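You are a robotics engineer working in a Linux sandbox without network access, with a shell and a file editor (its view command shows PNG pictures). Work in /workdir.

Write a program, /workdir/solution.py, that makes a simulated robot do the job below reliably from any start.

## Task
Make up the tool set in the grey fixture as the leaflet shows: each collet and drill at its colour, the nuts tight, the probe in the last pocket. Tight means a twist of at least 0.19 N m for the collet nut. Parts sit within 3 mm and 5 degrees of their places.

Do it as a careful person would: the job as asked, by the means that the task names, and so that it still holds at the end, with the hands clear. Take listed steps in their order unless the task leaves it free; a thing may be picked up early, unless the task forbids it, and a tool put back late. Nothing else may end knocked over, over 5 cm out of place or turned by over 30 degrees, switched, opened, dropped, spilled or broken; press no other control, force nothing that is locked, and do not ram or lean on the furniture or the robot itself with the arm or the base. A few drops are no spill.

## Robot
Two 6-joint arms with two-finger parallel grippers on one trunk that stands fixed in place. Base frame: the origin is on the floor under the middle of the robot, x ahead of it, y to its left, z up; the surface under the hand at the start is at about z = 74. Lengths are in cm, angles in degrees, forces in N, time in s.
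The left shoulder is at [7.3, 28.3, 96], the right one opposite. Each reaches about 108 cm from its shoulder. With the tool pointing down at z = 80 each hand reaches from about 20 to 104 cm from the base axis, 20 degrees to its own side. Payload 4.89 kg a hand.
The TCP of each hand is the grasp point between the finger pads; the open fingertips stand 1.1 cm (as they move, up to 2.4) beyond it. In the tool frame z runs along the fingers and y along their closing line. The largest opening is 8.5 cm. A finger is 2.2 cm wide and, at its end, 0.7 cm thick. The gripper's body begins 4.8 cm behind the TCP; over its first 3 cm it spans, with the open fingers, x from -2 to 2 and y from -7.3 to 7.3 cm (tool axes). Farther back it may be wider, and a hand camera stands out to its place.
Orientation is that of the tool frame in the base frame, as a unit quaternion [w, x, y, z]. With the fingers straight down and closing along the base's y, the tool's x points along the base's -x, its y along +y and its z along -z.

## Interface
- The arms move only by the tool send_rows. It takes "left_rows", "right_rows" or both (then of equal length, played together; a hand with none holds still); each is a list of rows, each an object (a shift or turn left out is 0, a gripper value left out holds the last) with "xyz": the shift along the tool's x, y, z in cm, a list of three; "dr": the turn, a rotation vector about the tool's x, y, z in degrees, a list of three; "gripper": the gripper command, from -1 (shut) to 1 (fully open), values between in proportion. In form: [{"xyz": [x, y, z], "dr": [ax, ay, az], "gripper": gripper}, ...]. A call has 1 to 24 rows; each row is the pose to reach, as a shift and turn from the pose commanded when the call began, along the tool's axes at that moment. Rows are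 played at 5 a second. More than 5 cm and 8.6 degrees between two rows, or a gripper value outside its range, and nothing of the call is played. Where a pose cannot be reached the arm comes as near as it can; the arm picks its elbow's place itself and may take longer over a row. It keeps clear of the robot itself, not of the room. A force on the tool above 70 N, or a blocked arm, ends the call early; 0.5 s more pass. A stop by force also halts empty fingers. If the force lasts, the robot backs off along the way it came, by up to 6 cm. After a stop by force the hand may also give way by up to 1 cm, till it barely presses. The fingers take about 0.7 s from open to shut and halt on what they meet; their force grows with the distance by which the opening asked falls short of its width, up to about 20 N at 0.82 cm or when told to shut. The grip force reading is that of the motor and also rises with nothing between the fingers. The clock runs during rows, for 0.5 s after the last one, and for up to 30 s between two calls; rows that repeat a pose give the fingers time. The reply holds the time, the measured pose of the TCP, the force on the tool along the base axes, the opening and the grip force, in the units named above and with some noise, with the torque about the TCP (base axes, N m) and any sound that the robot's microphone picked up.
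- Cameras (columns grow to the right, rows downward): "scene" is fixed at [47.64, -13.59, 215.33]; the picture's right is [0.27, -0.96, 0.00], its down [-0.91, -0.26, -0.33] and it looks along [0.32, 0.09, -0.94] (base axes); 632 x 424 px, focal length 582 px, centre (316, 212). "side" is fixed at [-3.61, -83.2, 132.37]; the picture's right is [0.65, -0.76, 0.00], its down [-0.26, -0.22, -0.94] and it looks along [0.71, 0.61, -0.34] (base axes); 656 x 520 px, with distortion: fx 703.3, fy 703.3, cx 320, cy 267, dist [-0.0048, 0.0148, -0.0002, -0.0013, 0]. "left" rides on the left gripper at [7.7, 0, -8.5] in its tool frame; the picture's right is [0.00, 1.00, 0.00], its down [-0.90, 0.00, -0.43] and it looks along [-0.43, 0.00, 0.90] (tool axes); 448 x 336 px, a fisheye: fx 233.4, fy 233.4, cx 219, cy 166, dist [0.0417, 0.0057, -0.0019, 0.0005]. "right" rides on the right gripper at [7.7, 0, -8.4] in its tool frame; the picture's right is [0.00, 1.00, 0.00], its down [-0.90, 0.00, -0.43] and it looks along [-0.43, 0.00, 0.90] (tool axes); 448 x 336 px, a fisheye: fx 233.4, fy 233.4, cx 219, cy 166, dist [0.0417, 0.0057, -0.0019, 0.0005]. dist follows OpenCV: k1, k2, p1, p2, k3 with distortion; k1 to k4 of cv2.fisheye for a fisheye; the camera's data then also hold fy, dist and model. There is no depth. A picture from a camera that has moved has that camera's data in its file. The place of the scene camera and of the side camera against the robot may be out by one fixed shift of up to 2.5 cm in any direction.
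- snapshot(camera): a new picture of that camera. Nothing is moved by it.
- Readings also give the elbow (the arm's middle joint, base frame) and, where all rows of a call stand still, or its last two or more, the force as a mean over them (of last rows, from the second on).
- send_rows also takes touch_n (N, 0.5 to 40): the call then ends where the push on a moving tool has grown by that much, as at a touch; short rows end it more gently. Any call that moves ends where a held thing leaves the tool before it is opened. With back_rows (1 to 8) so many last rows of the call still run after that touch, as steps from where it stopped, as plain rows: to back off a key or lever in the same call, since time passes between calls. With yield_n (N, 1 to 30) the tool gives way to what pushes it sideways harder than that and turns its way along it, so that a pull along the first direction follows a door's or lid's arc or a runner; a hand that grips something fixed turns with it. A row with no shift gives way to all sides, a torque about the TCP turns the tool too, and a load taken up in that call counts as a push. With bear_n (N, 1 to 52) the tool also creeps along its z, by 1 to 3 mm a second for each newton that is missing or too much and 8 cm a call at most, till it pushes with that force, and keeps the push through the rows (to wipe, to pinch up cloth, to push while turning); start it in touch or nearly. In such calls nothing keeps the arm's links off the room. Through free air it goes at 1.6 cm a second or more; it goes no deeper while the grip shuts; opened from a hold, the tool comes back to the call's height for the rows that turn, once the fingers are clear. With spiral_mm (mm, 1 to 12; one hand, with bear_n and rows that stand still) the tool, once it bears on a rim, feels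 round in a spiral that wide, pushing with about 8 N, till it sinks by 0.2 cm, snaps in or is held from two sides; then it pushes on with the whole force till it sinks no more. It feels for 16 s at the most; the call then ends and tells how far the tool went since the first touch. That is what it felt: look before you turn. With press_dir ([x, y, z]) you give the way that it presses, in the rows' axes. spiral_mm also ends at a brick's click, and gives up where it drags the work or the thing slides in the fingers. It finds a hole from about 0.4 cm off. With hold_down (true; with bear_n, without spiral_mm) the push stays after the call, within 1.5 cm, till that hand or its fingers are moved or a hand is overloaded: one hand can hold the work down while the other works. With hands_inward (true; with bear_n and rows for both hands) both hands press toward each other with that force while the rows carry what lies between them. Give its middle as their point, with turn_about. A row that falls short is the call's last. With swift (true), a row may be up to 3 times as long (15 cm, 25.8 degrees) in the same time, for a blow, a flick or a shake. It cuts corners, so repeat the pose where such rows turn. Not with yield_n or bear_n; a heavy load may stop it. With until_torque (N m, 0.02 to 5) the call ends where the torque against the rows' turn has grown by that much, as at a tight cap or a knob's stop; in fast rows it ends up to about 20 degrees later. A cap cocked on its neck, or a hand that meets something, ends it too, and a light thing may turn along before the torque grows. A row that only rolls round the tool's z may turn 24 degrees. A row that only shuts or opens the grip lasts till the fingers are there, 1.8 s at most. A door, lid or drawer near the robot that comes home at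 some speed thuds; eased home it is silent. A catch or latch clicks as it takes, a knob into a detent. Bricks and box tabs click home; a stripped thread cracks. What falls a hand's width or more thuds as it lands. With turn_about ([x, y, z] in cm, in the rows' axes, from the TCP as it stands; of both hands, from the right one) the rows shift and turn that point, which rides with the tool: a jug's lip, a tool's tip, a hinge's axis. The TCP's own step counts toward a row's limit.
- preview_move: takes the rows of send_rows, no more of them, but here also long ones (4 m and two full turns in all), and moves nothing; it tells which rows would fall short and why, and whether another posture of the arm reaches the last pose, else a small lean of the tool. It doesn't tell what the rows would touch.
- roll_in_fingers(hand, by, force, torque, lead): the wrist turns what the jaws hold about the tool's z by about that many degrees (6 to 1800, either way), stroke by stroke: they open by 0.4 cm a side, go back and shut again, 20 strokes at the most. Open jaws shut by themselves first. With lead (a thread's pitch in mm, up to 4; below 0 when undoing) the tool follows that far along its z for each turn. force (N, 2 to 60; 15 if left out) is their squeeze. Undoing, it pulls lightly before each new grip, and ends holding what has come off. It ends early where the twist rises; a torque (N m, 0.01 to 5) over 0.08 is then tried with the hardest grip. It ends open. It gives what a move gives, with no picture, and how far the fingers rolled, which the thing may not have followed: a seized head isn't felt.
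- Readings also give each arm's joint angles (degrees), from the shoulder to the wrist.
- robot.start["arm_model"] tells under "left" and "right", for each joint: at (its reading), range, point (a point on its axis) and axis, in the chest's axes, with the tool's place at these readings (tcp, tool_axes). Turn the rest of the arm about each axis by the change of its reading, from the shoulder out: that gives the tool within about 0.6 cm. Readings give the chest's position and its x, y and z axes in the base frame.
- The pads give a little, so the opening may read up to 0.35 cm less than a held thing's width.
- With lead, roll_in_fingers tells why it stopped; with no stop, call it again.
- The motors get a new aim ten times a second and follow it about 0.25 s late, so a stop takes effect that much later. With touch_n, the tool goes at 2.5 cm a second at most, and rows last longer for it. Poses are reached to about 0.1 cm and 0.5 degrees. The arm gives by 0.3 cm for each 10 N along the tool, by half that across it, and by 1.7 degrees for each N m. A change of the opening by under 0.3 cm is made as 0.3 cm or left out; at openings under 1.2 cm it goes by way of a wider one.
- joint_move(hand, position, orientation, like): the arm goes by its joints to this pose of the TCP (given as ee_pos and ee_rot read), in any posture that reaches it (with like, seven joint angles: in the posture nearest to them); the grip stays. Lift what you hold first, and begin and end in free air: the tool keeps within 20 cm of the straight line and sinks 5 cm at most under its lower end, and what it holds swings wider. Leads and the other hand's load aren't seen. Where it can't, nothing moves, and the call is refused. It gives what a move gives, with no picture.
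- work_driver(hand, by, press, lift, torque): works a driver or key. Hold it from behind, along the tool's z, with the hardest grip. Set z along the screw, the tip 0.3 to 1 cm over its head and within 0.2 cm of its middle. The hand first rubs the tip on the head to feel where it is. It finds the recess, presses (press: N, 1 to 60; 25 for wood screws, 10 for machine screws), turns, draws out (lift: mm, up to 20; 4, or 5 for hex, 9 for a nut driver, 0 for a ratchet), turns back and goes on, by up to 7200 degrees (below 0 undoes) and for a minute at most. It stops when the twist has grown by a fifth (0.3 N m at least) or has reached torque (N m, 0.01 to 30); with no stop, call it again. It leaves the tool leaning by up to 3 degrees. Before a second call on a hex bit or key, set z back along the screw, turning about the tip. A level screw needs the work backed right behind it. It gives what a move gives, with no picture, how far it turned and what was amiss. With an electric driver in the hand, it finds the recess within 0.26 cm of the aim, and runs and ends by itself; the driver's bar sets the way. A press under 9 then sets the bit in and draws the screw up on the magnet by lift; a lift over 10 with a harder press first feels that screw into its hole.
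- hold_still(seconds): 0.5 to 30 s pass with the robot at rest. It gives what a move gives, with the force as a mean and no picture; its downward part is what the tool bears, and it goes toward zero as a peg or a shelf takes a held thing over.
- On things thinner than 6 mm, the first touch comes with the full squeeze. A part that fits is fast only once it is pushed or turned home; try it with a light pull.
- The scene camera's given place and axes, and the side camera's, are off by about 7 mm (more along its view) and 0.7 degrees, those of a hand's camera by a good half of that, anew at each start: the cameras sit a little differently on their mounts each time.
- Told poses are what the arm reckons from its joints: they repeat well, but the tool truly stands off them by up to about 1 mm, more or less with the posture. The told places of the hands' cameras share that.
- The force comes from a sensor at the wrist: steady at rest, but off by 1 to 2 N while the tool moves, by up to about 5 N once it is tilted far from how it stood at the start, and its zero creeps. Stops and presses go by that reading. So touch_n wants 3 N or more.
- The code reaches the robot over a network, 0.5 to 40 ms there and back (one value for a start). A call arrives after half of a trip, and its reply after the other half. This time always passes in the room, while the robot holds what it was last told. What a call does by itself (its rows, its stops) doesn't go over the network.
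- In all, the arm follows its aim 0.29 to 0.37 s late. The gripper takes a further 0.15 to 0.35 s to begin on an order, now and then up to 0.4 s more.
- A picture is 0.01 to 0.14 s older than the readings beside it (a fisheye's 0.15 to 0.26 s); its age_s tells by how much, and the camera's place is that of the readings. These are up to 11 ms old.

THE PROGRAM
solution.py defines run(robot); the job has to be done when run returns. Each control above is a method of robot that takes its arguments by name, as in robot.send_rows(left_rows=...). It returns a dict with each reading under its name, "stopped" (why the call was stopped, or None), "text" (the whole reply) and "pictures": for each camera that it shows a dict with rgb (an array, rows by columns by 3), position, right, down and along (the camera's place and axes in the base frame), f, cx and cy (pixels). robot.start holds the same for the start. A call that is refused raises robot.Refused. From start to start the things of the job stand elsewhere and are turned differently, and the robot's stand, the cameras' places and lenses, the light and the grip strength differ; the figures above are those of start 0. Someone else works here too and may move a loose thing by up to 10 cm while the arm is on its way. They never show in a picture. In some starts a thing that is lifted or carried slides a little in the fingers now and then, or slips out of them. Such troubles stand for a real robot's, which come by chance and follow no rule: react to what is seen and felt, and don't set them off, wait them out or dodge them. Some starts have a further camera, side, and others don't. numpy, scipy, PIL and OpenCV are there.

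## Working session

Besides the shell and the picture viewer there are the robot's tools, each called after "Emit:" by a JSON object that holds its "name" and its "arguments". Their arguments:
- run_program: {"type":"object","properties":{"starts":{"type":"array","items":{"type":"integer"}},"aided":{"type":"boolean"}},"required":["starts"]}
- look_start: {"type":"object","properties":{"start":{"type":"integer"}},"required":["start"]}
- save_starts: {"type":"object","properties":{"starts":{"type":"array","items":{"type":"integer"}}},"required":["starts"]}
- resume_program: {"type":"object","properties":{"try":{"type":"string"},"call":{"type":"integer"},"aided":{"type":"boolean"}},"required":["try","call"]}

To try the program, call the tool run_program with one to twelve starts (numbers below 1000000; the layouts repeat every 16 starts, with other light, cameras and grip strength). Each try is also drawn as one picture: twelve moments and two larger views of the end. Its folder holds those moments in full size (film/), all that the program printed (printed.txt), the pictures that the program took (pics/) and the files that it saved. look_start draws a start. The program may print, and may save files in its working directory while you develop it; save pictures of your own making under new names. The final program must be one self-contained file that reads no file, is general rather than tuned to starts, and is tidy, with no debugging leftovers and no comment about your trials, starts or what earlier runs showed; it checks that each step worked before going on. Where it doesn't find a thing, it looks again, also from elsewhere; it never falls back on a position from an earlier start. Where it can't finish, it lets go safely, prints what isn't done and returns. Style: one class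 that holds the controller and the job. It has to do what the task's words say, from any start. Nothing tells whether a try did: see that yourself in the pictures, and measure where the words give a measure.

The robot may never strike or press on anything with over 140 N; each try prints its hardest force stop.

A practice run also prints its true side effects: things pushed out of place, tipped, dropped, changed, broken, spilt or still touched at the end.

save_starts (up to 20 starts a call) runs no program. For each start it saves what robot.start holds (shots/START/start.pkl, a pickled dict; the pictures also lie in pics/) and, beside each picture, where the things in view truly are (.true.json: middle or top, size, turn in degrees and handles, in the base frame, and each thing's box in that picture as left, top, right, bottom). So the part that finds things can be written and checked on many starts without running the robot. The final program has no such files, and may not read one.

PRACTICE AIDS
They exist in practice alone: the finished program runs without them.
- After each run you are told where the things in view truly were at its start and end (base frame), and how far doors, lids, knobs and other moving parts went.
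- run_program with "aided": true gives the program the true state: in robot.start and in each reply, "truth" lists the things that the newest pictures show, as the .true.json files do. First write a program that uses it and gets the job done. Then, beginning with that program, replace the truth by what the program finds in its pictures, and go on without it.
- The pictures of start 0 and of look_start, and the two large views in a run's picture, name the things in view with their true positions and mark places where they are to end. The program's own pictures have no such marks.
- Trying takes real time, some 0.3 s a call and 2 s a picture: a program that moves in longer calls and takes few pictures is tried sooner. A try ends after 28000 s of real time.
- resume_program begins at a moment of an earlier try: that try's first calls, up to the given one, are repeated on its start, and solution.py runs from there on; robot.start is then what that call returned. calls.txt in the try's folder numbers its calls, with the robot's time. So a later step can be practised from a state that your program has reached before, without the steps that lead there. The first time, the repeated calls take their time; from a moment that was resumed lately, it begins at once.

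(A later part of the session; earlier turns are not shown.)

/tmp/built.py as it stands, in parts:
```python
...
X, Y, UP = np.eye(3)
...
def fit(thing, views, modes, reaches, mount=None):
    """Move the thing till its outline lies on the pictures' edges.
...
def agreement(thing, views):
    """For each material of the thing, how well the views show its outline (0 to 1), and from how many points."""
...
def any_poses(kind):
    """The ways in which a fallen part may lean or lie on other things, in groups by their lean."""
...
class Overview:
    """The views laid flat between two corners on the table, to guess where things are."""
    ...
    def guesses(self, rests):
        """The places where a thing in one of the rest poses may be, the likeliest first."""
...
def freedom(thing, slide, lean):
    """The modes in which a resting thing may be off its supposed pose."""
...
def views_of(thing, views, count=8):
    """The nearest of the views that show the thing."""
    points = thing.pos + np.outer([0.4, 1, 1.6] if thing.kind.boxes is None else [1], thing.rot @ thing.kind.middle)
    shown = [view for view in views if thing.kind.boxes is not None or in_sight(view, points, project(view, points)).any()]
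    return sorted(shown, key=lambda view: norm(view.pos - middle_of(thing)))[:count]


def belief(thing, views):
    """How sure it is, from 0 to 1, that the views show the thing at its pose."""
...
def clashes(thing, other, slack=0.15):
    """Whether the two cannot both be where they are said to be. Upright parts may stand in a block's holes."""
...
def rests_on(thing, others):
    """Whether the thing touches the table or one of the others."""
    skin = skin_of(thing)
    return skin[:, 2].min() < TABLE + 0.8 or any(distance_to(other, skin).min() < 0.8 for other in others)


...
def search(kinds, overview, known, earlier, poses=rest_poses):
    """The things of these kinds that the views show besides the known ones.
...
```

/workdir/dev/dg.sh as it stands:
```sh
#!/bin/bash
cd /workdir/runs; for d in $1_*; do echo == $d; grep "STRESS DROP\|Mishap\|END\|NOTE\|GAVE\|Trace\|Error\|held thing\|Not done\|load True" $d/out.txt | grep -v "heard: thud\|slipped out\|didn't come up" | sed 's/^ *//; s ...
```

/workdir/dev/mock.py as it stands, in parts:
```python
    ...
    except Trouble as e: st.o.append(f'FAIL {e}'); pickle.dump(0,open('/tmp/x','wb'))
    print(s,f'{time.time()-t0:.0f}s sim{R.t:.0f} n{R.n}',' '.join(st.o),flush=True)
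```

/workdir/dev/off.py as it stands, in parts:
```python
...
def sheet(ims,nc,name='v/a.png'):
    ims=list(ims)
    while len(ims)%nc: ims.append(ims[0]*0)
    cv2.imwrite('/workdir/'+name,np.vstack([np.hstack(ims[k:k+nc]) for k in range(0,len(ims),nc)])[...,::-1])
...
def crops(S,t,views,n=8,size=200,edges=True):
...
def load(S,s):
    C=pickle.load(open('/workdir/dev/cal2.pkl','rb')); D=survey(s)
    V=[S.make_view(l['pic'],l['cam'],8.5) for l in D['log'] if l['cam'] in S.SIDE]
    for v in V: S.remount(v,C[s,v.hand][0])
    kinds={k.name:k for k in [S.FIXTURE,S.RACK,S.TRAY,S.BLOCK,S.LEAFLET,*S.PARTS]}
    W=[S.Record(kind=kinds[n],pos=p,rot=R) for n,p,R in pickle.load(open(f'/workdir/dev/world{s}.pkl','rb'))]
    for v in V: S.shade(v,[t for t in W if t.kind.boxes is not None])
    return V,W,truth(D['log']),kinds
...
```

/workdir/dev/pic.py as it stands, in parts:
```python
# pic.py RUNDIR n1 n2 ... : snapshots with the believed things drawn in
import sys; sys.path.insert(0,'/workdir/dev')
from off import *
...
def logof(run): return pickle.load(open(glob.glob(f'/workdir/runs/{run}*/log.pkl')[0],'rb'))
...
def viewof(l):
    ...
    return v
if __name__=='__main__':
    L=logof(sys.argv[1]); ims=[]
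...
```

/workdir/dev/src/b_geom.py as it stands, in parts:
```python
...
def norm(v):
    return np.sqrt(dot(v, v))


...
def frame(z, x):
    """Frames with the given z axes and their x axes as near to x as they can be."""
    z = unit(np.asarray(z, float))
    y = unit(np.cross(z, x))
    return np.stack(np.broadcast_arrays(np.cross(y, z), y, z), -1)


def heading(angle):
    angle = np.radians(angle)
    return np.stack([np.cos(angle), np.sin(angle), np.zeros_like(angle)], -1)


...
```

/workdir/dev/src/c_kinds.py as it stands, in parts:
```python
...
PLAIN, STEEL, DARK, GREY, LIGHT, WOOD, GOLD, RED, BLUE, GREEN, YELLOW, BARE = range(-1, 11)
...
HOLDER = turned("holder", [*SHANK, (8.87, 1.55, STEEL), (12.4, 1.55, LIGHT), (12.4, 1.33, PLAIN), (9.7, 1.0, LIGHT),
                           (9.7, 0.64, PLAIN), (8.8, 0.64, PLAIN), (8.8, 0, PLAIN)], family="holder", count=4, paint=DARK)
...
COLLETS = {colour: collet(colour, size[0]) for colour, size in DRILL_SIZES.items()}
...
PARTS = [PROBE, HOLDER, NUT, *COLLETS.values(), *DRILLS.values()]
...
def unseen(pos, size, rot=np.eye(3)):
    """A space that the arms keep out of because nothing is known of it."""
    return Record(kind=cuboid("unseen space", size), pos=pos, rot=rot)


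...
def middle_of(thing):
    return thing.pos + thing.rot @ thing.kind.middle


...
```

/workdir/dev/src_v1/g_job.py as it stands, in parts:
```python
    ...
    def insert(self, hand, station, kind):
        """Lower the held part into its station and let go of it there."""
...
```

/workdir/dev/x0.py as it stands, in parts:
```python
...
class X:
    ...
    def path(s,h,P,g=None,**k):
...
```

Emit:
{"name": "run_program", "arguments": {"starts": [80,81,84,87,88,90], "aided": true}}

```text
start 80: the program ran to its end; ended at 5291 s after 2201 calls; force stops 0; side effects: none; picture: runs/029_start80/film.png
truly, at the start (base frame, cm): collet holder middle [106.5, 30.6, 76.2], turned 78.0 degrees; red-topped collet middle [77.4, 5.5, 76.2], turned -90.0 degrees; red-banded drill middle [77.5, -13.3, 79.0], turned -92.0 degrees; collet holder middle [94.4, 23.9, 76.3], turned -75.0 degrees; blue-topped collet middle [81.7, 19.1, 75.7], turned -152.0 degrees; blue-banded drill middle [77.0, -23.3, 79.2], turned -92.0 degrees; collet holder middle [87.5, 41.2, 76.2], turned -91.0 degrees; green-topped collet middle [72.5, -1.9, 75.1], turned -97.0 degrees; green-banded drill middle [77.7, -8.3, 79.5], turned -92.0 degrees; collet holder middle [88.2, -27.1, 76.2], turned -1.0 degrees; yellow-topped collet middle [83.4, 4.8, 75.7], turned 6.0 degrees; yellow-banded drill middle [77.3, -18.3, 79.7], turned -92.0 degrees; setting probe middle [103.5, -37.5, 76.1], turned 57.0 degrees; collet nut middle [68.1, 13.6, 75.1], turned 124.0 degrees; collet nut middle [68.0, 3.1, 75.1], turned -85.0 degrees; collet nut middle [70.0, -9.2, 75.1], turned -86.0 degrees
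truly, at the end (base frame, cm):

start 81: the program ran to its end; ended at 2263 s after 906 calls; force stops 0; side effects: none; picture: runs/029_start81/film.png
truly, at the start (base frame, cm): collet holder middle [81.3, 44.5, 76.2], turned 10.0 degrees; red-topped collet middle [82.5, 12.0, 76.2], turned -90.0 degrees; red-banded drill middle [84.1, -7.5, 79.0], turned -87.0 degrees; collet holder middle [75.0, 25.6, 76.2], turned -67.0 degrees; blue-topped collet middle [86.8, 22.5, 75.7], turned 151.0 degrees; blue-banded drill middle [84.6, -17.5, 79.2], turned -87.0 degrees; collet holder middle [96.2, 27.7, 76.1], turned -112.0 degrees; green-topped collet middle [74.4, 0.2, 75.7], turned 112.0 degrees; green-banded drill middle [83.8, -2.5, 79.5], turned -87.0 degrees; collet holder middle [83.0, -42.1, 76.2], turned -20.0 degrees; yellow-topped collet middle [76.6, 6.2, 75.7], turned -112.0 degrees; yellow-banded drill middle [84.4, -12.5, 79.7], turned -87.0 degrees; setting probe middle [101.8, -39.3, 76.1], turned -116.0 degrees; collet nut middle [71.4, 16.8, 75.1], turned 173.0 degrees; collet nut middle [70.5, 5.7, 75.1], turned -84.0 degrees; collet nut middle [71.2, -6.2, 75.1], turned -94.0 degrees
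truly, at the end (base frame, cm): collet holder middle [95.0, -6.0, 81.0], turned -90.0 degrees; red-topped collet middle [95.1, 18.0, 86.5], turned -86.0 degrees; red-banded drill middle [95.1, 18.0, 88.0], turned -101.0 degrees; collet holder middle [95.0, 10.0, 81.0], turned -90.0 degrees; blue-topped collet middle [95.1, 10.0, 86.5], turned 154.0 degrees; blue-banded drill middle [95.1, 10.0, 88.2], turned -59.0 degrees; collet holder middle [95.0, 18.0, 81.0], turned -91.0 degrees; green-topped collet middle [95.0, 2.0, 86.5], turned 113.0 degrees; green-banded drill middle [95.0, 2.0, 88.5], turned -80.0 degrees; collet holder middle [95.0, 2.0, 81.0], turned -89.0 degrees; yellow-topped collet middle [94.9, -6.0, 86.5], turned -126.0 degrees; yellow-banded drill middle [94.9, -6.0, 88.7], turned -106.0 degrees; setting probe middle [95.0, -14.0, 84.1], turned -89.0 degrees; collet nut middle [95.0, 18.0, 87.8], turned -180.0 degrees; collet nut middle [95.0, 10.0, 87.8], turned -67.0 degrees; collet nut middle [95.0, 2.0, 87.8], turned -71.0 degrees

start 84: the program ran to its end; ended at 2439 s after 1021 calls; force stops 0; side effects: none; picture: runs/029_start84/film.png
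truly, at the start (base frame, cm): collet holder middle [101.3, 21.0, 76.2], turned 83.0 degrees; red-topped collet middle [81.3, 10.5, 76.2], turned -84.0 degrees; red-banded drill middle [82.3, -10.7, 79.0], turned -89.0 degrees; collet holder middle [85.0, 39.1, 80.6], turned -179.0 degrees; blue-topped collet middle [79.2, 29.3, 75.7], turned -129.0 degrees; blue-banded drill middle [82.4, -20.7, 79.2], turned -89.0 degrees; collet holder middle [87.3, 51.2, 76.2], turned 72.0 degrees; green-topped collet middle [84.8, 0.6, 75.7], turned 177.0 degrees; green-banded drill middle [82.2, -5.7, 79.5], turned -89.0 degrees; collet holder middle [82.8, -42.2, 76.2], turned 0.0 degrees; yellow-topped collet middle [80.8, 15.4, 76.2], turned -84.0 degrees; yellow-banded drill middle [82.3, -15.7, 79.7], turned -89.0 degrees; setting probe middle [95.3, -24.2, 76.2], turned 86.0 degrees; collet nut middle [72.7, 19.7, 75.1], turned -68.0 degrees; collet nut middle [73.1, 8.5, 75.1], turned -139.0 degrees; collet nut middle [69.5, -1.6, 75.1], turned -17.0 degrees
truly, at the end (base frame, cm): collet holder middle [95.0, 2.0, 81.0], turned -89.0 degrees; red-topped collet middle [95.0, 18.0, 86.6], turned -57.0 degrees; red-banded drill middle [95.0, 18.0, 88.0], turned -98.0 degrees; collet holder middle [95.0, 18.0, 81.0], turned 90.0 degrees; blue-topped collet middle [95.0, 10.0, 86.5], turned -135.0 degrees; blue-banded drill middle [95.0, 10.0, 88.2], turned -111.0 degrees; collet holder middle [95.0, 10.0, 81.0], turned -90.0 degrees; green-topped collet middle [95.0, 2.0, 86.5], turned -155.0 degrees; green-banded drill middle [95.0, 1.9, 88.5], turned -82.0 degrees; collet holder middle [95.0, -5.9, 81.0], turned -91.0 degrees; yellow-topped collet middle [95.0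, -6.0, 86.5], turned -110.0 degrees; yellow-banded drill middle [95.0, -6.0, 88.7], turned -82.0 degrees; setting probe middle [95.0, -14.1, 84.1], turned -88.0 degrees; collet nut middle [94.8, 17.7, 87.5], turned -85.0 degrees; collet nut middle [95.0, 10.0, 87.8], turned -123.0 degrees; collet nut middle [95.0, -5.9, 87.8], turned -25.0 degrees

start 87: the program ran to its end; ended at 2777 s after 1107 calls; force stops 0; side effects: none; picture: runs/029_start87/film.png
truly, at the start (base frame, cm): collet holder middle [91.5, 17.7, 76.2], turned -19.0 degrees; red-topped collet middle [84.2, 7.1, 75.7], turned 120.0 degrees; red-banded drill middle [78.5, -18.8, 79.0], turned -90.0 degrees; collet holder middle [71.3, 18.4, 76.2], turned -26.0 degrees; blue-topped collet middle [81.4, 13.2, 75.7], turned 13.0 degrees; blue-banded drill middle [78.5, -28.8, 79.2], turned -90.0 degrees; collet holder middle [94.9, 32.0, 76.2], turned -58.0 degrees; green-topped collet middle [83.5, -5.3, 75.7], turned -70.0 degrees; green-banded drill middle [78.5, -13.8, 79.5], turned -90.0 degrees; collet holder middle [100.4, -37.9, 76.1], turned 137.0 degrees; yellow-topped collet middle [72.7, 9.0, 75.7], turned 152.0 degrees; yellow-banded drill middle [78.5, -23.9, 79.7], turned -90.0 degrees; setting probe middle [90.9, -32.0, 76.2], turned 89.0 degrees; collet nut middle [66.5, 9.1, 75.1], turned -62.0 degrees; collet nut middle [69.1, -4.7, 75.1], turned -46.0 degrees; collet nut middle [68.8, -12.8, 75.1], turned -90.0 degrees
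truly, at the end (base frame, cm): collet holder middle [90.0, -16.0, 81.0], turned -91.0 degrees; red-topped collet middle [90.0, 8.0, 86.5], turned 97.0 degrees; red-banded drill middle [90.0, 8.0, 88.0], turned -60.0 degrees; collet holder middle [90.0, 8.0, 81.0], turned -89.0 degrees; blue-topped collet middle [90.0, -0.1, 86.5], turned 12.0 degrees; blue-banded drill middle [90.0, -0.1, 88.2], turned -68.0 degrees; collet holder middle [90.0, 0.0, 81.0], turned -91.0 degrees; green-topped collet middle [90.0, -8.1, 86.5], turned -92.0 degrees; green-banded drill middle [90.0, -8.1, 88.5], turned -102.0 degrees; collet holder middle [90.0, -8.1, 81.0], turned 89.0 degrees; yellow-topped collet middle [90.0, -16.0, 86.5], turned 127.0 degrees; yellow-banded drill middle [90.1, -16.0, 88.7], turned -91.0 degrees; setting probe middle [90.0, -24.0, 84.1], turned -89.0 degrees; collet nut middle [90.0, 8.0, 87.8], turned -56.0 degrees; collet nut middle [90.0, 0.0, 87.8], turned -24.0 degrees; collet nut middle [90.0, -8.1, 87.8], turned -70.0 degrees

start 88: the program ran to its end; ended at 6755 s after 2201 calls; force stops 0; side effects: none; picture: runs/029_start88/film.png
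truly, at the start (base frame, cm): collet holder middle [77.4, 34.1, 80.5], turned 154.0 degrees; red-topped collet middle [75.2, -4.0, 75.7], turned 130.0 degrees; red-banded drill middle [77.4, -15.1, 79.0], turned -99.0 degrees; collet holder middle [65.2, 30.8, 76.2], turned -81.0 degrees; blue-topped collet middle [84.1, 22.2, 75.7], turned 71.0 degrees; blue-banded drill middle [75.9, -25.0, 79.2], turned -99.0 degrees; collet holder middle [100.3, 26.3, 76.2], turned -77.0 degrees; green-topped collet middle [82.5, 0.5, 75.7], turned -175.0 degrees; green-banded drill middle [78.1, -10.1, 79.5], turned -99.0 degrees; collet holder middle [98.5, -34.3, 76.2], turned -49.0 degrees; yellow-topped collet middle [79.0, 22.3, 75.7], turned 150.0 degrees; yellow-banded drill middle [76.6, -20.0, 79.7], turned -99.0 degrees; setting probe middle [80.6, -33.1, 83.9], turned -73.0 degrees; collet nut middle [63.8, 10.8, 75.1], turned -162.0 degrees; collet nut middle [66.3, 2.8, 75.1], turned 63.0 degrees; collet nut middle [68.5, -4.9, 75.1], turned 120.0 degrees
truly, at the end (base frame, cm): collet holder middle [85.1, 21.6, 78.6], turned 104.0 degrees; red-topped collet middle [80.7, -6.3, 75.8], turned -8.0 degrees; red-banded drill middle [77.4, -15.1, 79.0], turned -99.0 degrees; collet holder middle [90.0, 13.0, 81.0], turned -89.0 degrees; blue-topped collet middle [83.1, 22.1, 75.7], turned 58.0 degrees; blue-banded drill middle [75.9, -25.0, 79.2], turned -99.0 degrees; collet holder middle [90.0, -3.0, 81.0], turned -91.0 degrees; green-topped collet middle [90.0, -3.0, 86.5], turned -168.0 degrees; green-banded drill middle [78.1, -10.1, 79.5], turned -99.0 degrees; collet holder middle [90.0, 4.9, 81.0], turned -89.0 degrees; yellow-topped collet middle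 [79.0, 22.3, 75.7], turned 150.0 degrees; yellow-banded drill middle [76.6, -20.0, 79.7], turned -99.0 degrees; setting probe middle [80.6, -33.1, 83.9], turned -73.0 degrees; collet nut middle [63.8, 10.8, 75.1], turned -162.0 degrees; collet nut middle [66.3, 2.8, 75.1], turned 63.0 degrees; collet nut middle [68.5, -4.9, 75.1], turned 120.0 degrees

start 90: the program ran to its end; ended at 3437 s after 1347 calls; force stops 0; side effects: none; picture: runs/029_start90/film.png
truly, at the start (base frame, cm): collet holder middle [62.4, 20.6, 76.2], turned -176.0 degrees; red-topped collet middle [84.4, 4.4, 75.7], turned 37.0 degrees; red-banded drill middle [79.7, -12.5, 79.0], turned -102.0 degrees; collet holder middle [89.0, 21.6, 76.2], turned 23.0 degrees; blue-topped collet middle [73.9, 12.2, 75.7], turned 20.0 degrees; blue-banded drill middle [77.6, -22.3, 79.2], turned -102.0 degrees; collet holder middle [87.4, 37.4, 76.2], turned 156.0 degrees; green-topped collet middle [77.5, 2.0, 76.2], turned -90.0 degrees; green-banded drill middle [80.8, -7.7, 79.5], turned -102.0 degrees; collet holder middle [79.9, -44.5, 76.2], turned 157.0 degrees; yellow-topped collet middle [82.5, 9.1, 75.7], turned -173.0 degrees; yellow-banded drill middle [78.7, -17.4, 79.7], turned -102.0 degrees; setting probe middle [101.6, -37.0, 76.1], turned 61.0 degrees; collet nut middle [65.8, 9.4, 75.1], turned -92.0 degrees; collet nut middle [69.5, 2.2, 75.1], turned 47.0 degrees; collet nut middle [67.7, -8.7, 75.1], turned 170.0 degrees
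truly, at the end (base frame, cm): collet holder middle [90.1, 13.0, 81.0], turned -90.0 degrees; red-topped collet middle [90.0, 13.0, 86.5], turned 20.0 degrees; red-banded drill middle [90.0, 13.0, 88.0], turned -108.0 degrees; collet holder middle [90.0, -3.1, 81.0], turned 88.0 degrees; blue-topped collet middle [90.0, 4.9, 86.5], turned 16.0 degrees; blue-banded drill middle [90.0, 4.9, 88.2], turned -90.0 degrees; collet holder middle [90.0, -11.0, 81.0], turned 88.0 degrees; green-topped collet middle [90.0, -3.1, 86.5], turned 62.0 degrees; green-banded drill middle [89.9, -3.1, 88.5], turned -104.0 degrees; collet holder middle [90.0, 4.9, 81.0], turned -91.0 degrees; yellow-topped collet middle [90.0, -11.0, 86.5], turned -178.0 degrees; yellow-banded drill middle [89.9, -11.0, 88.7], turned -95.0 degrees; setting probe middle [90.0, -19.1, 84.1], turned -90.0 degrees; collet nut middle [90.0, -11.0, 87.8], turned 50.0 degrees; collet nut middle [90.1, 13.0, 87.8], turned 62.0 degrees; collet nut middle [90.0, 4.9, 87.8], turned -167.0 degrees
```

```bash
cd /workdir; dev/dg.sh 029; grep -h "budge plan\| shove " runs/029*/out.txt | cut -c1-200
```

```text
== 029_start80
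#168 STRESS DROP holder at [-1.23  7.03 17.89] w0.0
#324 STRESS DROP holder at [ -7.64 -45.04   7.17] w0.0
#486 STRESS DROP green collet at [-18.94   1.01   5.24] w1.92
      4 Mishap: no green collet is to be seen.
#1948 STRESS DROP blue drill at [-0.54  7.59 20.28] w0.81
#1950 load True blue drill[89.84  4.92 92.63]t2 err[12.84 28.22 13.43]t0 w0.81
#2006 STRESS DROP nut at [-2.49 16.86 27.36] w0.0
#2092 STRESS DROP nut at [-19.49   6.03   7.24] w0.0
#2187 STRESS DROP nut at [-0.88  7.49 19.92] w0.81
Traceback (most recent call last):
END calls 2201 sim 5288.4 real 4112 cpu 1664 mem 621

== 029_start81
#387 STRESS DROP red drill at [-0.72 16.19 17.54] w0.61
#416 STRESS DROP blue drill at [-0.62  7.66 24.34] w0.0
#534 STRESS DROP yellow drill at [-11.22 -13.96  12.3 ] w1.2
Mishap: the fingers met something at the probe.
END calls 906 sim 2262.6 real 1593 cpu 391 mem 416

== 029_start84
#85 STRESS DROP probe at [ 12.28 -25.55   4.1 ] w2.26
#156 STRESS DROP holder at [-0.9   7.32 19.09] w0.0
#389 STRESS DROP blue collet at [-16.91  27.5    6.46] w0.0
#469 load True blue collet[95.32  9.96 91.33]t16 err[ 0.22 -0.04  0.03]t1 w2.48
#543 SLIP
Mishap: the red drill isn't at its place.
#847 STRESS DROP nut at [-1.12 16.28 25.06] w0.0
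#979 STRESS DROP nut at [-1.05 -8.37 16.7 ] w3.96
END calls 1021 sim 2439.1 real 1829 cpu 493 mem 435

== 029_start87
#167 STRESS DROP holder at [ -8.87 -44.99  12.42] w0.0
#376 STRESS DROP holder at [ 7.65 26.35 12.7 ] w0.0
#541 STRESS DROP blue collet at [-0.8   7.51 20.09] w0.0
#737 STRESS DROP green drill at [-0.66  0.34 24.5 ] w0.0
#852 STRESS DROP nut at [-0.92 16.5  17.85] w0.59
#982 STRESS DROP nut at [-0.9  -8.13 25.  ] w0.0
END calls 1107 sim 2776.5 real 2202 cpu 679 mem 460

== 029_start88
#72 STRESS DROP holder at [-3.46 24.   21.91] w0.0
      4 Mishap: no holder is to be seen.
#1447 STRESS DROP red collet at [-15.6  -0.6   9.1] w0.0
#1760 STRESS DROP green collet at [-0.95  0.51 20.06] w0.0
Mishap: no red collet is to be seen.
Traceback (most recent call last):
END calls 2201 sim 6752.6 real 6804 cpu 3943 mem 775

== 029_start90
#149 STRESS DROP holder at [-2.45 28.63 20.4 ] w0.0
#299 load True holder[89.9  -2.48 87.68]t9 err[-0.1   0.72 -2.52]t2 w4.59
Mishap: the fingers missed the holder.
#450 SLIP
#687 STRESS DROP green collet at [-5.05  2.23 21.04] w0.0
#820 STRESS DROP red drill at [-10.88  -9.34  16.01] w0.0
#998 STRESS DROP yellow drill at [-0.69 -7.67 17.48] w1.21
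#1024 STRESS DROP nut at [-1.14 16.47 17.5 ] w0.59
#1104 STRESS DROP nut at [-21.4   12.31   6.97] w0.0
#1205 STRESS DROP nut at [-0.91  0.12 24.2 ] w0.0
END calls 1347 sim 3437.1 real 2473 cpu 752 mem 469

  #490 t1339 budge plan(left rack[80.98 28.97 81.5 ]t0 z[ 0.  0. -1.] cam0.0 w6.90 o8.5 s5.29) slide[-0.  4.]6.0
```

```bash
cd /workdir; grep -n "STRESS DROP\|truth\|rummage\|take_stock\|Mishap\|fill" runs/029_start80/out.txt | sed -n '18,50p' | cut -c1-200; echo; grep -n "STRESS DROP\|truth\|rummage\|take_stock\|Mishap\|fill" runs/029_start88/out.txt | sed -n '1,22p' | cut -c1-200;  grep -n -A22 "1447 STRESS" runs/029_start88/out.txt | cut -c1-200
```

```text
162:#470 t1242 fill green green collet
167:#486 STRESS DROP green collet at [-18.94   1.01   5.24] w1.92
169:Mishap: the green collet didn't come up.
174:    take_stock #536 cpu399 [] missing ['green collet']
175:      truth [('green-topped collet', [70.3, -2.0, 75.8], 180), ('green-topped collet', [70.3, -2.0, 75.8], 180)]
176:    rummage #548 cpu409 [[71.05 -1.95 77.19]] missing ['green collet']
177:      truth [('green-topped collet', [70.3, -2.0, 75.8], 180), ('green-topped collet', [70.3, -2.0, 75.8], 180)]
178:    rummage #560 cpu416 [[ 84.01 -48.01  79.91]] missing ['green collet']
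179:      truth [('green-topped collet', [70.3, -2.0, 75.8], 180), ('green-topped collet', [70.3, -2.0, 75.8], 180)]
180:    rummage #574 cpu429 [[89.98  4.99 89.08]] missing ['green collet']
181:      truth [('green-topped collet', [70.3, -2.0, 75.8], 180), ('green-topped collet', [70.3, -2.0, 75.8], 180)]
182:    rummage #589 cpu440 [[89.98 -2.97 74.  ]] missing ['green collet']
183:      truth [('green-topped collet', [70.3, -2.0, 75.8], 180), ('green-topped collet', [70.3, -2.0, 75.8], 180)]
184:    take_stock #633 cpu476 [] missing ['green collet']
185:      truth [('green-topped collet', [70.3, -2.0, 75.8], 180), ('green-topped collet', [70.3, -2.0, 75.8], 180)]
186:    rummage #645 cpu486 [[71.05 -1.95 77.19]] missing ['green collet']
187:      truth [('green-topped collet', [70.3, -2.0, 75.8], 180), ('green-topped collet', [70.3, -2.0, 75.8], 180)]
188:    rummage #657 cpu496 [[ 84.01 -48.01  79.91]] missing ['green collet']
189:      truth [('green-topped collet', [70.3, -2.0, 75.8], 180), ('green-topped collet', [70.3, -2.0, 75.8], 180)]
190:    rummage #671 cpu507 [[89.98  4.99 89.08]] missing ['green collet']
191:      truth [('green-topped collet', [70.3, -2.0, 75.8], 180), ('green-topped collet', [70.3, -2.0, 75.8], 180)]
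192:    rummage #686 cpu518 [[89.98 -2.97 74.  ]] missing ['green collet']
193:      truth [('green-topped collet', [70.3, -2.0, 75.8], 180), ('green-topped collet', [70.3, -2.0, 75.8], 180)]
194:    take_stock #733 cpu570 [] missing ['green collet']
195:      truth [('green-topped collet', [70.3, -2.0, 75.8], 180), ('green-topped collet', [70.3, -2.0, 75.8], 180)]
196:    rummage #745 cpu582 [[71.05 -1.95 77.19]] missing ['green collet']
197:      truth [('green-topped collet', [70.3, -2.0, 75.8], 180), ('green-topped collet', [70.3, -2.0, 75.8], 180)]
198:    rummage #757 cpu593 [[ 84.01 -48.01  79.91]] missing ['green collet']
199:      truth [('green-topped collet', [70.3, -2.0, 75.8], 180), ('green-topped collet', [70.3, -2.0, 75.8], 180)]
200:    rummage #771 cpu604 [[89.98  4.99 89.08]] missing ['green collet']
201:      truth [('green-topped collet', [70.3, -2.0, 75.8], 180), ('green-topped collet', [70.3, -2.0, 75.8], 180)]
202:    rummage #786 cpu613 [[89.98 -2.97 74.  ]] missing ['green collet']
203:      truth [('green-topped collet', [70.3, -2.0, 75.8], 180), ('green-topped collet', [70.3, -2.0, 75.8], 180)]

4:    take_stock #45 cpu72 [] missing []
26:#45 t105 fill red holder
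34:#72 STRESS DROP holder at [-3.46 24.   21.91] w0.0
36:Mishap: the holder slipped out.
41:    take_stock #123 cpu144 [] missing ['holder', 'blue collet']
42:      truth [('collet holder', [84.9, 21.6, 78.7], 45), ('collet holder', [84.9, 21.6, 78.7], 45)]
43:      truth [('blue-topped collet', [83.1, 22.1, 75.7], 0), ('blue-topped collet', [83.1, 22.1, 75.7], 0)]
44:    rummage #137 cpu208 [[86.88 20.29 92.89]] missing ['holder']
47:      truth [('collet holder', [84.9, 21.6, 78.7], 45), ('collet holder', [84.9, 21.6, 78.7], 45)]
48:    rummage #149 cpu248 [[89.94 13.02 74.  ]] missing ['holder', 'blue collet']
49:      truth [('collet holder', [84.9, 21.6, 78.7], 45), ('collet holder', [84.9, 21.6, 78.7], 45)]
50:      truth [('blue-topped collet', [83.1, 22.1, 75.7], 0), ('blue-topped collet', [83.1, 22.1, 75.7], 0)]
51:    take_stock #193 cpu322 [] missing ['holder', 'blue collet']
53:      truth [('collet holder', [84.9, 21.6, 78.7], 45), ('collet holder', [84.9, 21.6, 78.7], 45)]
54:      truth [('blue-topped collet', [83.1, 22.1, 75.7], 0), ('blue-topped collet', [83.1, 22.1, 75.7], 0)]
55:    rummage #207 cpu372 [[86.88 20.29 92.89]] missing ['holder', 'blue collet', 'yellow collet']
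56:      truth [('collet holder', [84.9, 21.6, 78.7], 45), ('collet holder', [84.9, 21.6, 78.7], 45)]
57:      truth [('blue-topped collet', [83.1, 22.1, 75.7], 0), ('blue-topped collet', [83.1, 22.1, 75.7], 0)]
58:      truth [('yellow-topped collet', [79.0, 22.3, 75.7], 0), ('yellow-topped collet', [79.0, 22.3, 75.7], 0)]
59:    rummage #219 cpu427 [[89.94 13.02 74.  ]] missing ['holder', 'blue collet']
61:      truth [('collet holder', [84.9, 21.6, 78.7], 45), ('collet holder', [84.9, 21.6, 78.7], 45)]
62:      truth [('blue-topped collet', [83.1, 22.1, 75.7], 0), ('blue-topped collet', [83.1, 22.1, 75.7], 0)]
317:#1447 STRESS DROP red collet at [-15.6  -0.6   9.1] w0.0
318-    #1447 TROUBLE in carry: the red collet slipped out
319-Mishap: the red collet slipped out.
320-#1447 t4446 let_go 
321-#1449 t4450 review red red collet
322-  #1454 feel False above 1.10 red collet[89.94 13.02 87.6 ]t0 err[ 9.24 19.32 11.8 ]t180 F-1.4,-1.1
323-#1454 t4466 survey 
324-    take_stock #1497 cpu2686 [] missing ['holder', 'red collet', 'blue collet']
325-    yellow collet[78.96 22.32 76.05]t5 err[-0.04  0.02  0.35]t0 b0.43
326-      truth [('collet holder', [85.1, 21.6, 78.6], 45), ('collet holder', [85.1, 21.6, 78.6], 45)]
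327-      truth [('red-topped collet', [80.7, -6.3, 75.8], 180), ('red-topped collet', [80.7, -6.3, 75.8], 180)]
328-      truth [('blue-topped collet', [83.1, 22.1, 75.7], 0), ('blue-topped collet', [83.1, 22.1, 75.7], 0)]
329-    rummage #1509 cpu2713 [[75.2  -4.09 80.26]] missing ['holder', 'red collet']
330-    blue collet[85.78  5.08 81.3 ]t98 err[  2.68 -17.02   5.6 ]t0 b0.43
331-      truth [('collet holder', [85.1, 21.6, 78.6], 45), ('collet holder', [85.1, 21.6, 78.6], 45)]
332-      truth [('red-topped collet', [80.7, -6.3, 75.8], 180), ('red-topped collet', [80.7, -6.3, 75.8], 180)]
333-    rummage #1521 cpu2740 [[90.04 -3.72 86.86]] missing ['holder', 'red collet', 'blue collet']
334-      truth [('collet holder', [85.1, 21.6, 78.6], 45), ('collet holder', [85.1, 21.6, 78.6], 45)]
335-      truth [('red-topped collet', [80.7, -6.3, 75.8], 180), ('red-topped collet', [80.7, -6.3, 75.8], 180)]
336-      truth [('blue-topped collet', [83.1, 22.1, 75.7], 0), ('blue-topped collet', [83.1, 22.1, 75.7], 0)]
337-    rummage #1536 cpu2781 [[86.88 20.29 92.89]] missing ['holder', 'red collet', 'blue collet']
338-    yellow collet[78.92 22.19 75.75]t0 err[-0.08 -0.11  0.05]t0 b0.45
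339-      truth [('collet holder', [85.1, 21.6, 78.6], 45), ('collet holder', [85.1, 21.6, 78.6], 45)]
```

```bash
cd /workdir; sed -i 's/^def logof(run).*/def logof(run): return pickle.load(open(glob.glob(f"\/workdir\/runs\/{run}*\/log.pkl")[0],"rb"))/' dev/pic.py; python3 - <<'E'
import pickle,glob,cv2,numpy as np
ims=[]
for run,ns in (('029_start80',(538,542,546)),('029_start88',(127,131,135)),('029_start88',(1499,1503,1507))):
    L=pickle.load(open(glob.glob(f'/workdir/runs/{run}/log.pkl')[0],'rb')); P=[l for l in L if 'pic' in l]
    ims.append(np.hstack([cv2.imdecode(min(P,key=lambda l:abs(l['n']-n))['pic']['rgb'],-1)[...,::-1] for n in ns]))
cv2.imwrite('/workdir/v/a.png',np.vstack(ims))
E
```

```text
(no output)
```

View /workdir/v/a.png

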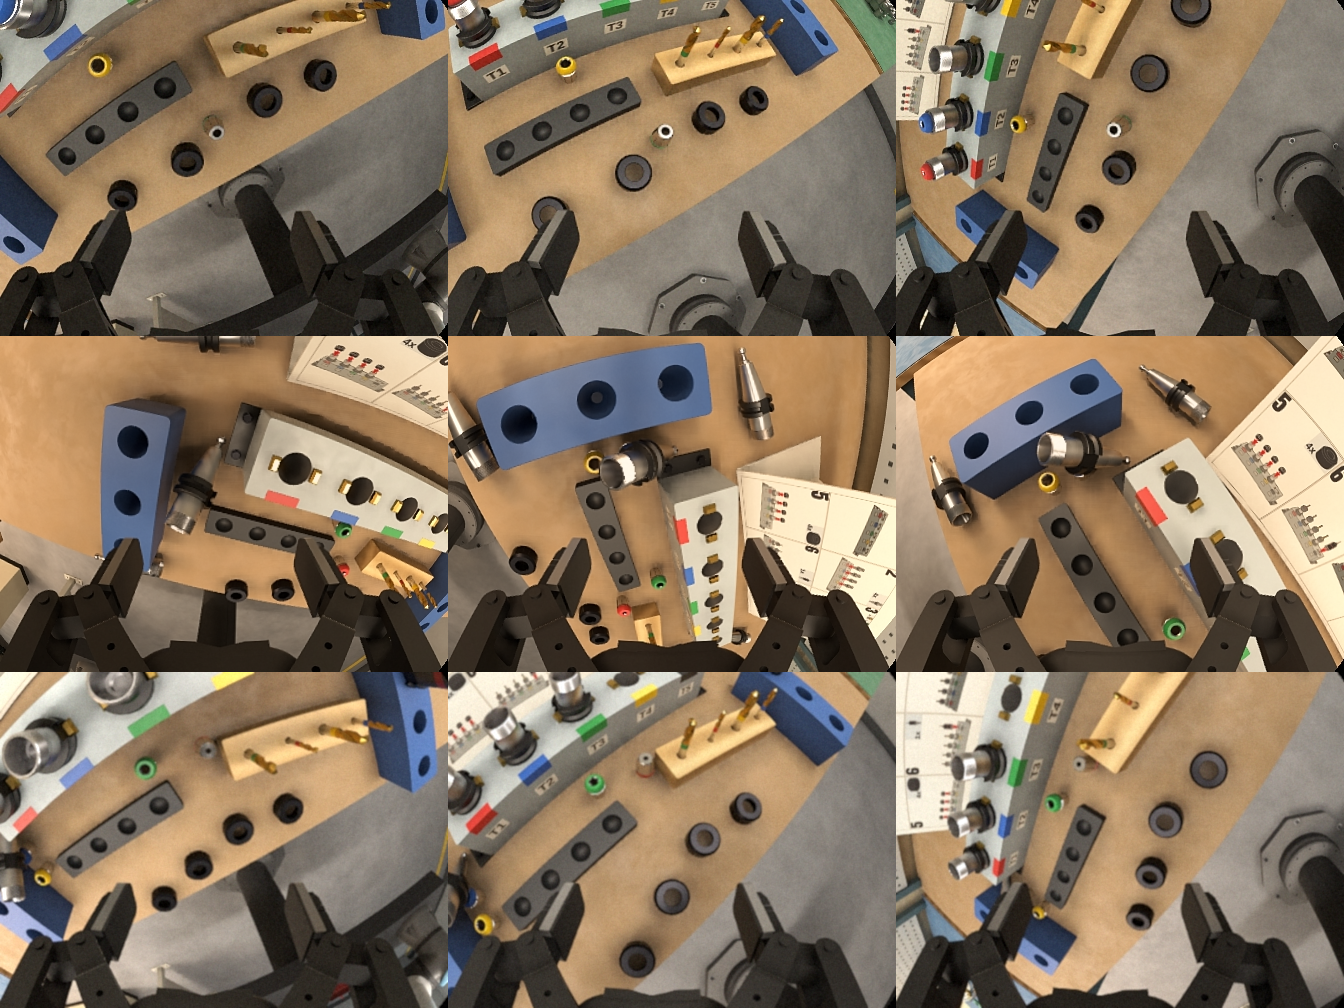

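```bash
cd /workdir; grep -n "green collet\[" runs/029_start80/out.txt | sed -n '4,22p' | cut -c1-220; cat > dev/inv.py <<'E'
import sys; sys.path.insert(0,'/workdir/dev')
from pic import *
NAMES='STEEL DARK GREY LIGHT WOOD GOLD RED BLUE GREEN YELLOW'.split()
def groups(run):
    L=logof(run); P=[l for l in L if 'pic' in l and l['args']['camera']!='scene']; G=[]
    for l in P:
        k='rummage' if 'rummage' in l['by'] else 'sweep' if 'sweep' in l['by'] else 'other'
        if G and G[-1][0]==k and len(G[-1][1])<(6 if k=='rummage' else 16): G[-1][1].append(l)
        else: G.append((k,[l]))
    return G
def rep(t,V):
    s,n=agreement(t,V); return f'b{belief(t,V):.2f} '+' '.join(f'{NAMES[i]}{s[i]:.2f}/{n[i]:.0f}' for i in np.flatnonzero(n))
if __name__=='__main__':
  for run,a,b,c,m in (('029_start80',490,580,'green',[70.3,-2,75.75]),('029_start88',1455,1525,'red',[80.7,-6.3,75.75])):
    for k,ls in groups(run):
        if a<ls[0]['n']<b and k!='other':
            V=[viewof(l) for l in ls]; t=Record(kind=COLLETS[c],rot=frame(-UP,X),pos=np.array(m)+1.75*UP); V=views_of(t,V)
            if not V: continue
            r0=rep(t,V); fit(t,V,freedom(t,.7,7),(0.7,0.6,0.5,0.4,0.3,0.2,0.2)); print(run,k,ls[0]['n'],len(V),r0,'| fit',middle_of(t)-m,t.rot[2,2].round(2),rep(t,V))
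E
python3 dev/inv.py
```

```text
165:    #480 refind green collet[72.48 -1.94 75.15]t86 err[-0.02 -0.04  0.05]t83 b0.74 n1
166:    #480 refind green collet[72.47 -1.91 75.14]t86 err[-0.03 -0.01  0.04]t83 b0.69 n3
172:  #493 feel False above 1.10 green collet[89.98 -2.97 87.6 ]t0 err[19.68 -0.97 11.8 ]t180 F-1.3,-0.6
220:  #815 feel False above 1.10 green collet[89.98 -2.97 87.6 ]t0 err[19.68 -0.97 11.8 ]t180 F-1.0,-0.2
257:  #1096 feel False above 1.10 green collet[89.98 -2.97 87.6 ]t0 err[19.68 -0.97 11.8 ]t180 F0.2,0.8
294:  #1378 feel False above 1.10 green collet[89.98 -2.97 87.6 ]t0 err[19.68 -0.97 11.8 ]t180 F0.7,0.8
411:    green collet[88.2  -1.35 86.1 ]t59 err[17.9   0.65 10.3 ]t180 b0.53
435:    green collet[88.21 -1.35 86.1 ]t60 err[17.71  0.75 10.3 ]t180 b0.55
029_start80 sweep 497 8 b0.00 STEEL0.79/189 GREEN0.00/234 | fit [ 0.04  0.04 -0.07] -1.0 b0.00 STEEL0.78/188 GREEN0.00/236
029_start80 rummage 538 6 b0.00 STEEL0.87/159 GREEN0.00/158 | fit [ 0.    0.01 -0.02] -1.0 b0.00 STEEL0.86/159 GREEN0.00/158
029_start80 rummage 550 1 b0.01 GREEN0.01/28 | fit [-0.    0.04  0.01] -1.0 b0.01 GREEN0.01/28
029_start80 rummage 564 5 b0.00 STEEL0.70/136 GREEN0.00/141 | fit [-0.03  0.02 -0.12] -1.0 b0.00 STEEL0.68/135 GREEN0.00/142
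029_start80 rummage 579 5 b0.00 STEEL0.61/129 GREEN0.00/149 | fit [-0.01 -0.   -0.05] -1.0 b0.00 STEEL0.60/129 GREEN0.00/143
029_start88 sweep 1458 8 b0.05 STEEL0.71/198 RED0.04/229 | fit [-0.07  0.05  0.01] -1.0 b0.07 STEEL0.74/192 RED0.05/233
029_start88 rummage 1499 6 b0.08 STEEL0.71/143 RED0.07/146 | fit [-0.12  0.08 -0.03] -1.0 b0.09 STEEL0.77/144 RED0.07/147
029_start88 rummage 1511 6 b0.04 STEEL0.75/138 RED0.03/172 | fit [-0.07  0.02  0.02] -1.0 b0.04 STEEL0.83/140 RED0.03/176
```

```bash
cd /workdir; sed -n '405,412p' runs/029_start80/out.txt | cut -c1-150; grep -h -B1 "^    [a-z ]*\[.*err" runs/029_start8[08]/out.txt | grep -v truth | awk '/rummage|take_stock/{h=$1" "$2} /err/{ split($0,a,"err\\["); split(a[2],b," "); e=b[1]*b[1]+b[2]*b[2]; if (e>4) print h, $0}' | cut -c1-130 | head -40; cat > dev/rumm.py <<'E'
import sys; sys.path.insert(0,'/workdir/dev')
from inv import *
def replay(run,n,kinds=None,site=None):
    k,ls=[g for g in groups(run) if g[1][0]['n']<=n<=g[1][-1]['n']+1][0]; V=[viewof(l) for l in ls]; W=V[0].things
    site=np.array([t[1] for t in ls[0]['things'] if t[0]=='unseen space'][-1]); O=Overview(V,site-15,site+15); O.table=1
    kinds=kinds or [k for k in PARTS if sum(t.kind is k for t in W)<k.count]
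    return V,W,O,kinds,site
if __name__=='__main__':
  for a in sys.argv[1:]:
    run,n=a.split(':'); V,W,O,kinds,site=replay(run,int(n)); t0=time.time()
    print(a,site,[k.name for k in kinds])
    for t in search(kinds,O,W,[],any_poses):
        N=views_of(t,V); print('   ',t.kind.name,middle_of(t),t.rot[:,2],len(N),rep(t,N),[round(float(belief(t,[v])),2) for v in N],f'{time.time()-t0:.0f}s')
E
python3 dev/rumm.py 029_start88:1509 029_start88:137
```

```text
  #2012 stopped in row 9 (left hand): the force on the tool change
  #2013 feel True above 0.37 nut[90.08 13.01 87.69]t0 err[21.98 -0.59 12.59]t0 F-0.3,-0.2
#2013 t4859 survey 
    take_stock #2056 cpu1584 [] missing ['green collet']
      truth [('green-topped collet', [70.3, -2.0, 75.8], 180), ('green-topped collet', [70.3, -2.0, 75.8], 180)]
    rummage #2069 cpu1595 [[88.45 13.49 99.53]] missing []
    green collet[88.2  -1.35 86.1 ]t59 err[17.9   0.65 10.3 ]t180 b0.53
#2069 t4963 fill red nut
     nut[ 69.45 -17.77  75.  ]t2 err[-0.55 -8.57 -0.1 ]t0 b0.91
rummage #2069     green collet[88.2  -1.35 86.1 ]t59 err[17.9   0.65 10.3 ]t180 b0.53
take_stock #2142     nut[70.21  4.54 74.97]t2 err[ 2.21  1.44 -0.13]t0 b0.95
rummage #2167     green collet[88.21 -1.35 86.1 ]t60 err[17.71  0.75 10.3 ]t180 b0.55
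rummage #2167     nut[ 67.38 -12.62  75.05]t3 err[-1.12 -7.72 -0.05]t0 b0.93
rummage #137     blue collet[85.63  5.45 82.7 ]t152 err[  2.53 -16.65   7.  ]t0 b0.40
rummage #861     blue collet[86.34  4.89 81.62]t59 err[  3.24 -17.21   5.92]t0 b0.41
take_stock #918     blue collet[71.76 33.56 74.97]t86 err[-11.34  11.46  -0.73]t0 b0.40
rummage #1035     blue collet[86.07  5.37 82.23]t61 err[  2.97 -16.73   6.53]t0 b0.43
take_stock #1093     blue collet[85.92  4.96 81.98]t78 err[  2.82 -17.14   6.28]t0 b0.41
rummage #1120     blue collet[86.09  5.41 82.27]t58 err[  2.99 -16.69   6.57]t0 b0.46
take_stock #1177     blue collet[86.13  4.99 82.  ]t83 err[  3.03 -17.11   6.3 ]t0 b0.48
rummage #1204     blue collet[85.65  5.54 82.77]t151 err[  2.55 -16.56   7.07]t0 b0.41
rummage #1288     blue collet[85.65  5.48 82.75]t151 err[  2.55 -16.62   7.05]t0 b0.41
rummage #1358     blue collet[86.32 33.79 76.72]t94 err[ 3.22 11.69  1.02]t0 b0.54
rummage #1431     blue collet[88.66 33.81 76.71]t94 err[ 5.56 11.71  1.01]t0 b0.53
rummage #1509     blue collet[85.78  5.08 81.3 ]t98 err[  2.68 -17.02   5.6 ]t0 b0.43
take_stock #1595     blue collet[ 61.87 -36.03  75.24]t88 err[-21.23 -58.13  -0.46]t0 b0.54
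rummage #1705     blue collet[85.8   5.09 81.28]t98 err[  2.7  -17.01   5.58]t0 b0.43
rummage #1732     blue collet[86.14  5.36 82.19]t61 err[  3.04 -16.74   6.49]t0 b0.44
rummage #1834     blue collet[86.14  5.08 81.28]t88 err[  3.04 -17.02   5.58]t0 b0.48
take_stock #1878     blue collet[ 61.64 -35.91  75.29]t89 err[-21.46 -58.01  -0.41]t0 b0.48
rummage #2047     blue collet[86.16  5.07 81.27]t88 err[  3.06 -17.03   5.57]t0 b0.48
rummage #2127     blue collet[86.16  5.05 81.27]t89 err[  3.06 -17.05   5.57]t0 b0.51
029_start88:1509 [75.2  -4.09 74.  ] ['holder', 'red collet', 'blue collet']
    blue collet [85.78  5.08 81.3 ] [ 0.28 -0.95 -0.15] 6 b0.43 STEEL0.39/161 BLUE0.46/174 [0.29, 0.22, 0.51, 0.35, 0.64, 0.57] 41s
029_start88:137 [86.88 20.29 74.  ] ['holder', 'blue collet']
    blue collet [85.63  5.45 82.7 ] [ 0.46  0.07 -0.89] 3 b0.40 STEEL0.40/78 BLUE0.41/87 [0.42, 0.39, 0.35] 30s
```

```bash
cd /workdir; cat > dev/t88.py <<'E'
import sys; sys.path.insert(0,'/workdir/dev')
from rumm import *
for n in (137,149,207):
    V,W,O,kinds,site=replay('029_start88',n)
    best=[]
    for h in (170.,185.,200.):
        t=Record(kind=HOLDER,rot=frame(heading(h)+UP,UP)); t.pos=np.array([84.9,21.6,78.7])-t.rot@HOLDER.middle; N=views_of(t,V)
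        fit(t,N,freedom(t,.7,7),(0.7,0.6,0.5,0.4,0.3,0.2,0.2)); best.append((belief(t,N),h,t))
    t=max(best)[2]; print(n,site,middle_of(t),t.rot[:,2],rep(t,N),'rests',rests_on(t,W),'clash',[o.kind.name for o in W if clashes(t,o)])
    for g in any_poses(HOLDER)[1:5]:
        G=list(itertools.islice(O.guesses(g),8)); print('   lean',g[0].rot[2,2].round(2),[(middle_of(x).round(),round(float(x.answer),2),round(float(x.rot[:,2]@t.rot[:,2]),2),[o.kind.name for o in W if clashes(x,o,.7)]) for x in G if norm(middle_of(x)-middle_of(t))<4],[round(float(x.answer),2) for x in G])
    if n==137: sheet(crops(S,t,V,6,300),3)
E
python3 dev/t88.py
```

```text
137 [86.88 20.29 74.  ] [84.86 21.51 78.54] [-0.67  0.18  0.72] b0.35 STEEL0.25/663 DARK0.63/360 LIGHT0.15/361 rests True clash []
   lean 0.95 [] [0.42, 0.41, 0.41, 0.41, 0.39, 0.39, 0.39, 0.39]
   lean 0.81 [] [0.4, 0.4, 0.37, 0.36, 0.35, 0.35, 0.35, 0.34]
   lean 0.59 [(array([85., 24., 79.]), 0.41, 0.88, [])] [0.44, 0.42, 0.42, 0.42, 0.41, 0.39, 0.39, 0.39]
   lean 0.31 [] [0.53, 0.53, 0.52, 0.51, 0.49, 0.49, 0.49, 0.49]
149 [89.94 13.02 74.  ] [84.95 21.71 78.64] [-0.72  0.08  0.69] b0.39 STEEL0.09/668 DARK0.60/340 rests True clash []
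   lean 0.95 [] [0.46, 0.41, 0.4, 0.4, 0.39, 0.38, 0.38, 0.38]
   lean 0.81 [(array([84., 24., 79.]), 0.39, 0.85, [])] [0.42, 0.39, 0.39, 0.38, 0.36, 0.36, 0.36, 0.35]
   lean 0.59 [(array([85., 24., 79.]), 0.43, 0.92, []), (array([87., 24., 78.]), 0.4, 0.92, [])] [0.5, 0.47, 0.47, 0.43, 0.41, 0.41, 0.41, 0.4]
   lean 0.31 [] [0.51, 0.51, 0.5, 0.5, 0.49, 0.47, 0.46, 0.45]
207 [86.88 20.29 74.  ] [84.88 21.51 78.52] [-0.67  0.18  0.72] b0.36 STEEL0.25/667 DARK0.64/360 LIGHT0.16/357 rests True clash []
   lean 0.95 [] [0.41, 0.41, 0.41, 0.41, 0.4, 0.39, 0.39, 0.39]
   lean 0.81 [] [0.4, 0.38, 0.37, 0.36, 0.35, 0.35, 0.35, 0.34]
   lean 0.59 [(array([85., 24., 79.]), 0.41, 0.88, [])] [0.44, 0.44, 0.43, 0.41, 0.41, 0.4, 0.39, 0.39]
   lean 0.31 [] [0.54, 0.52, 0.51, 0.5, 0.5, 0.49, 0.49, 0.49]
```

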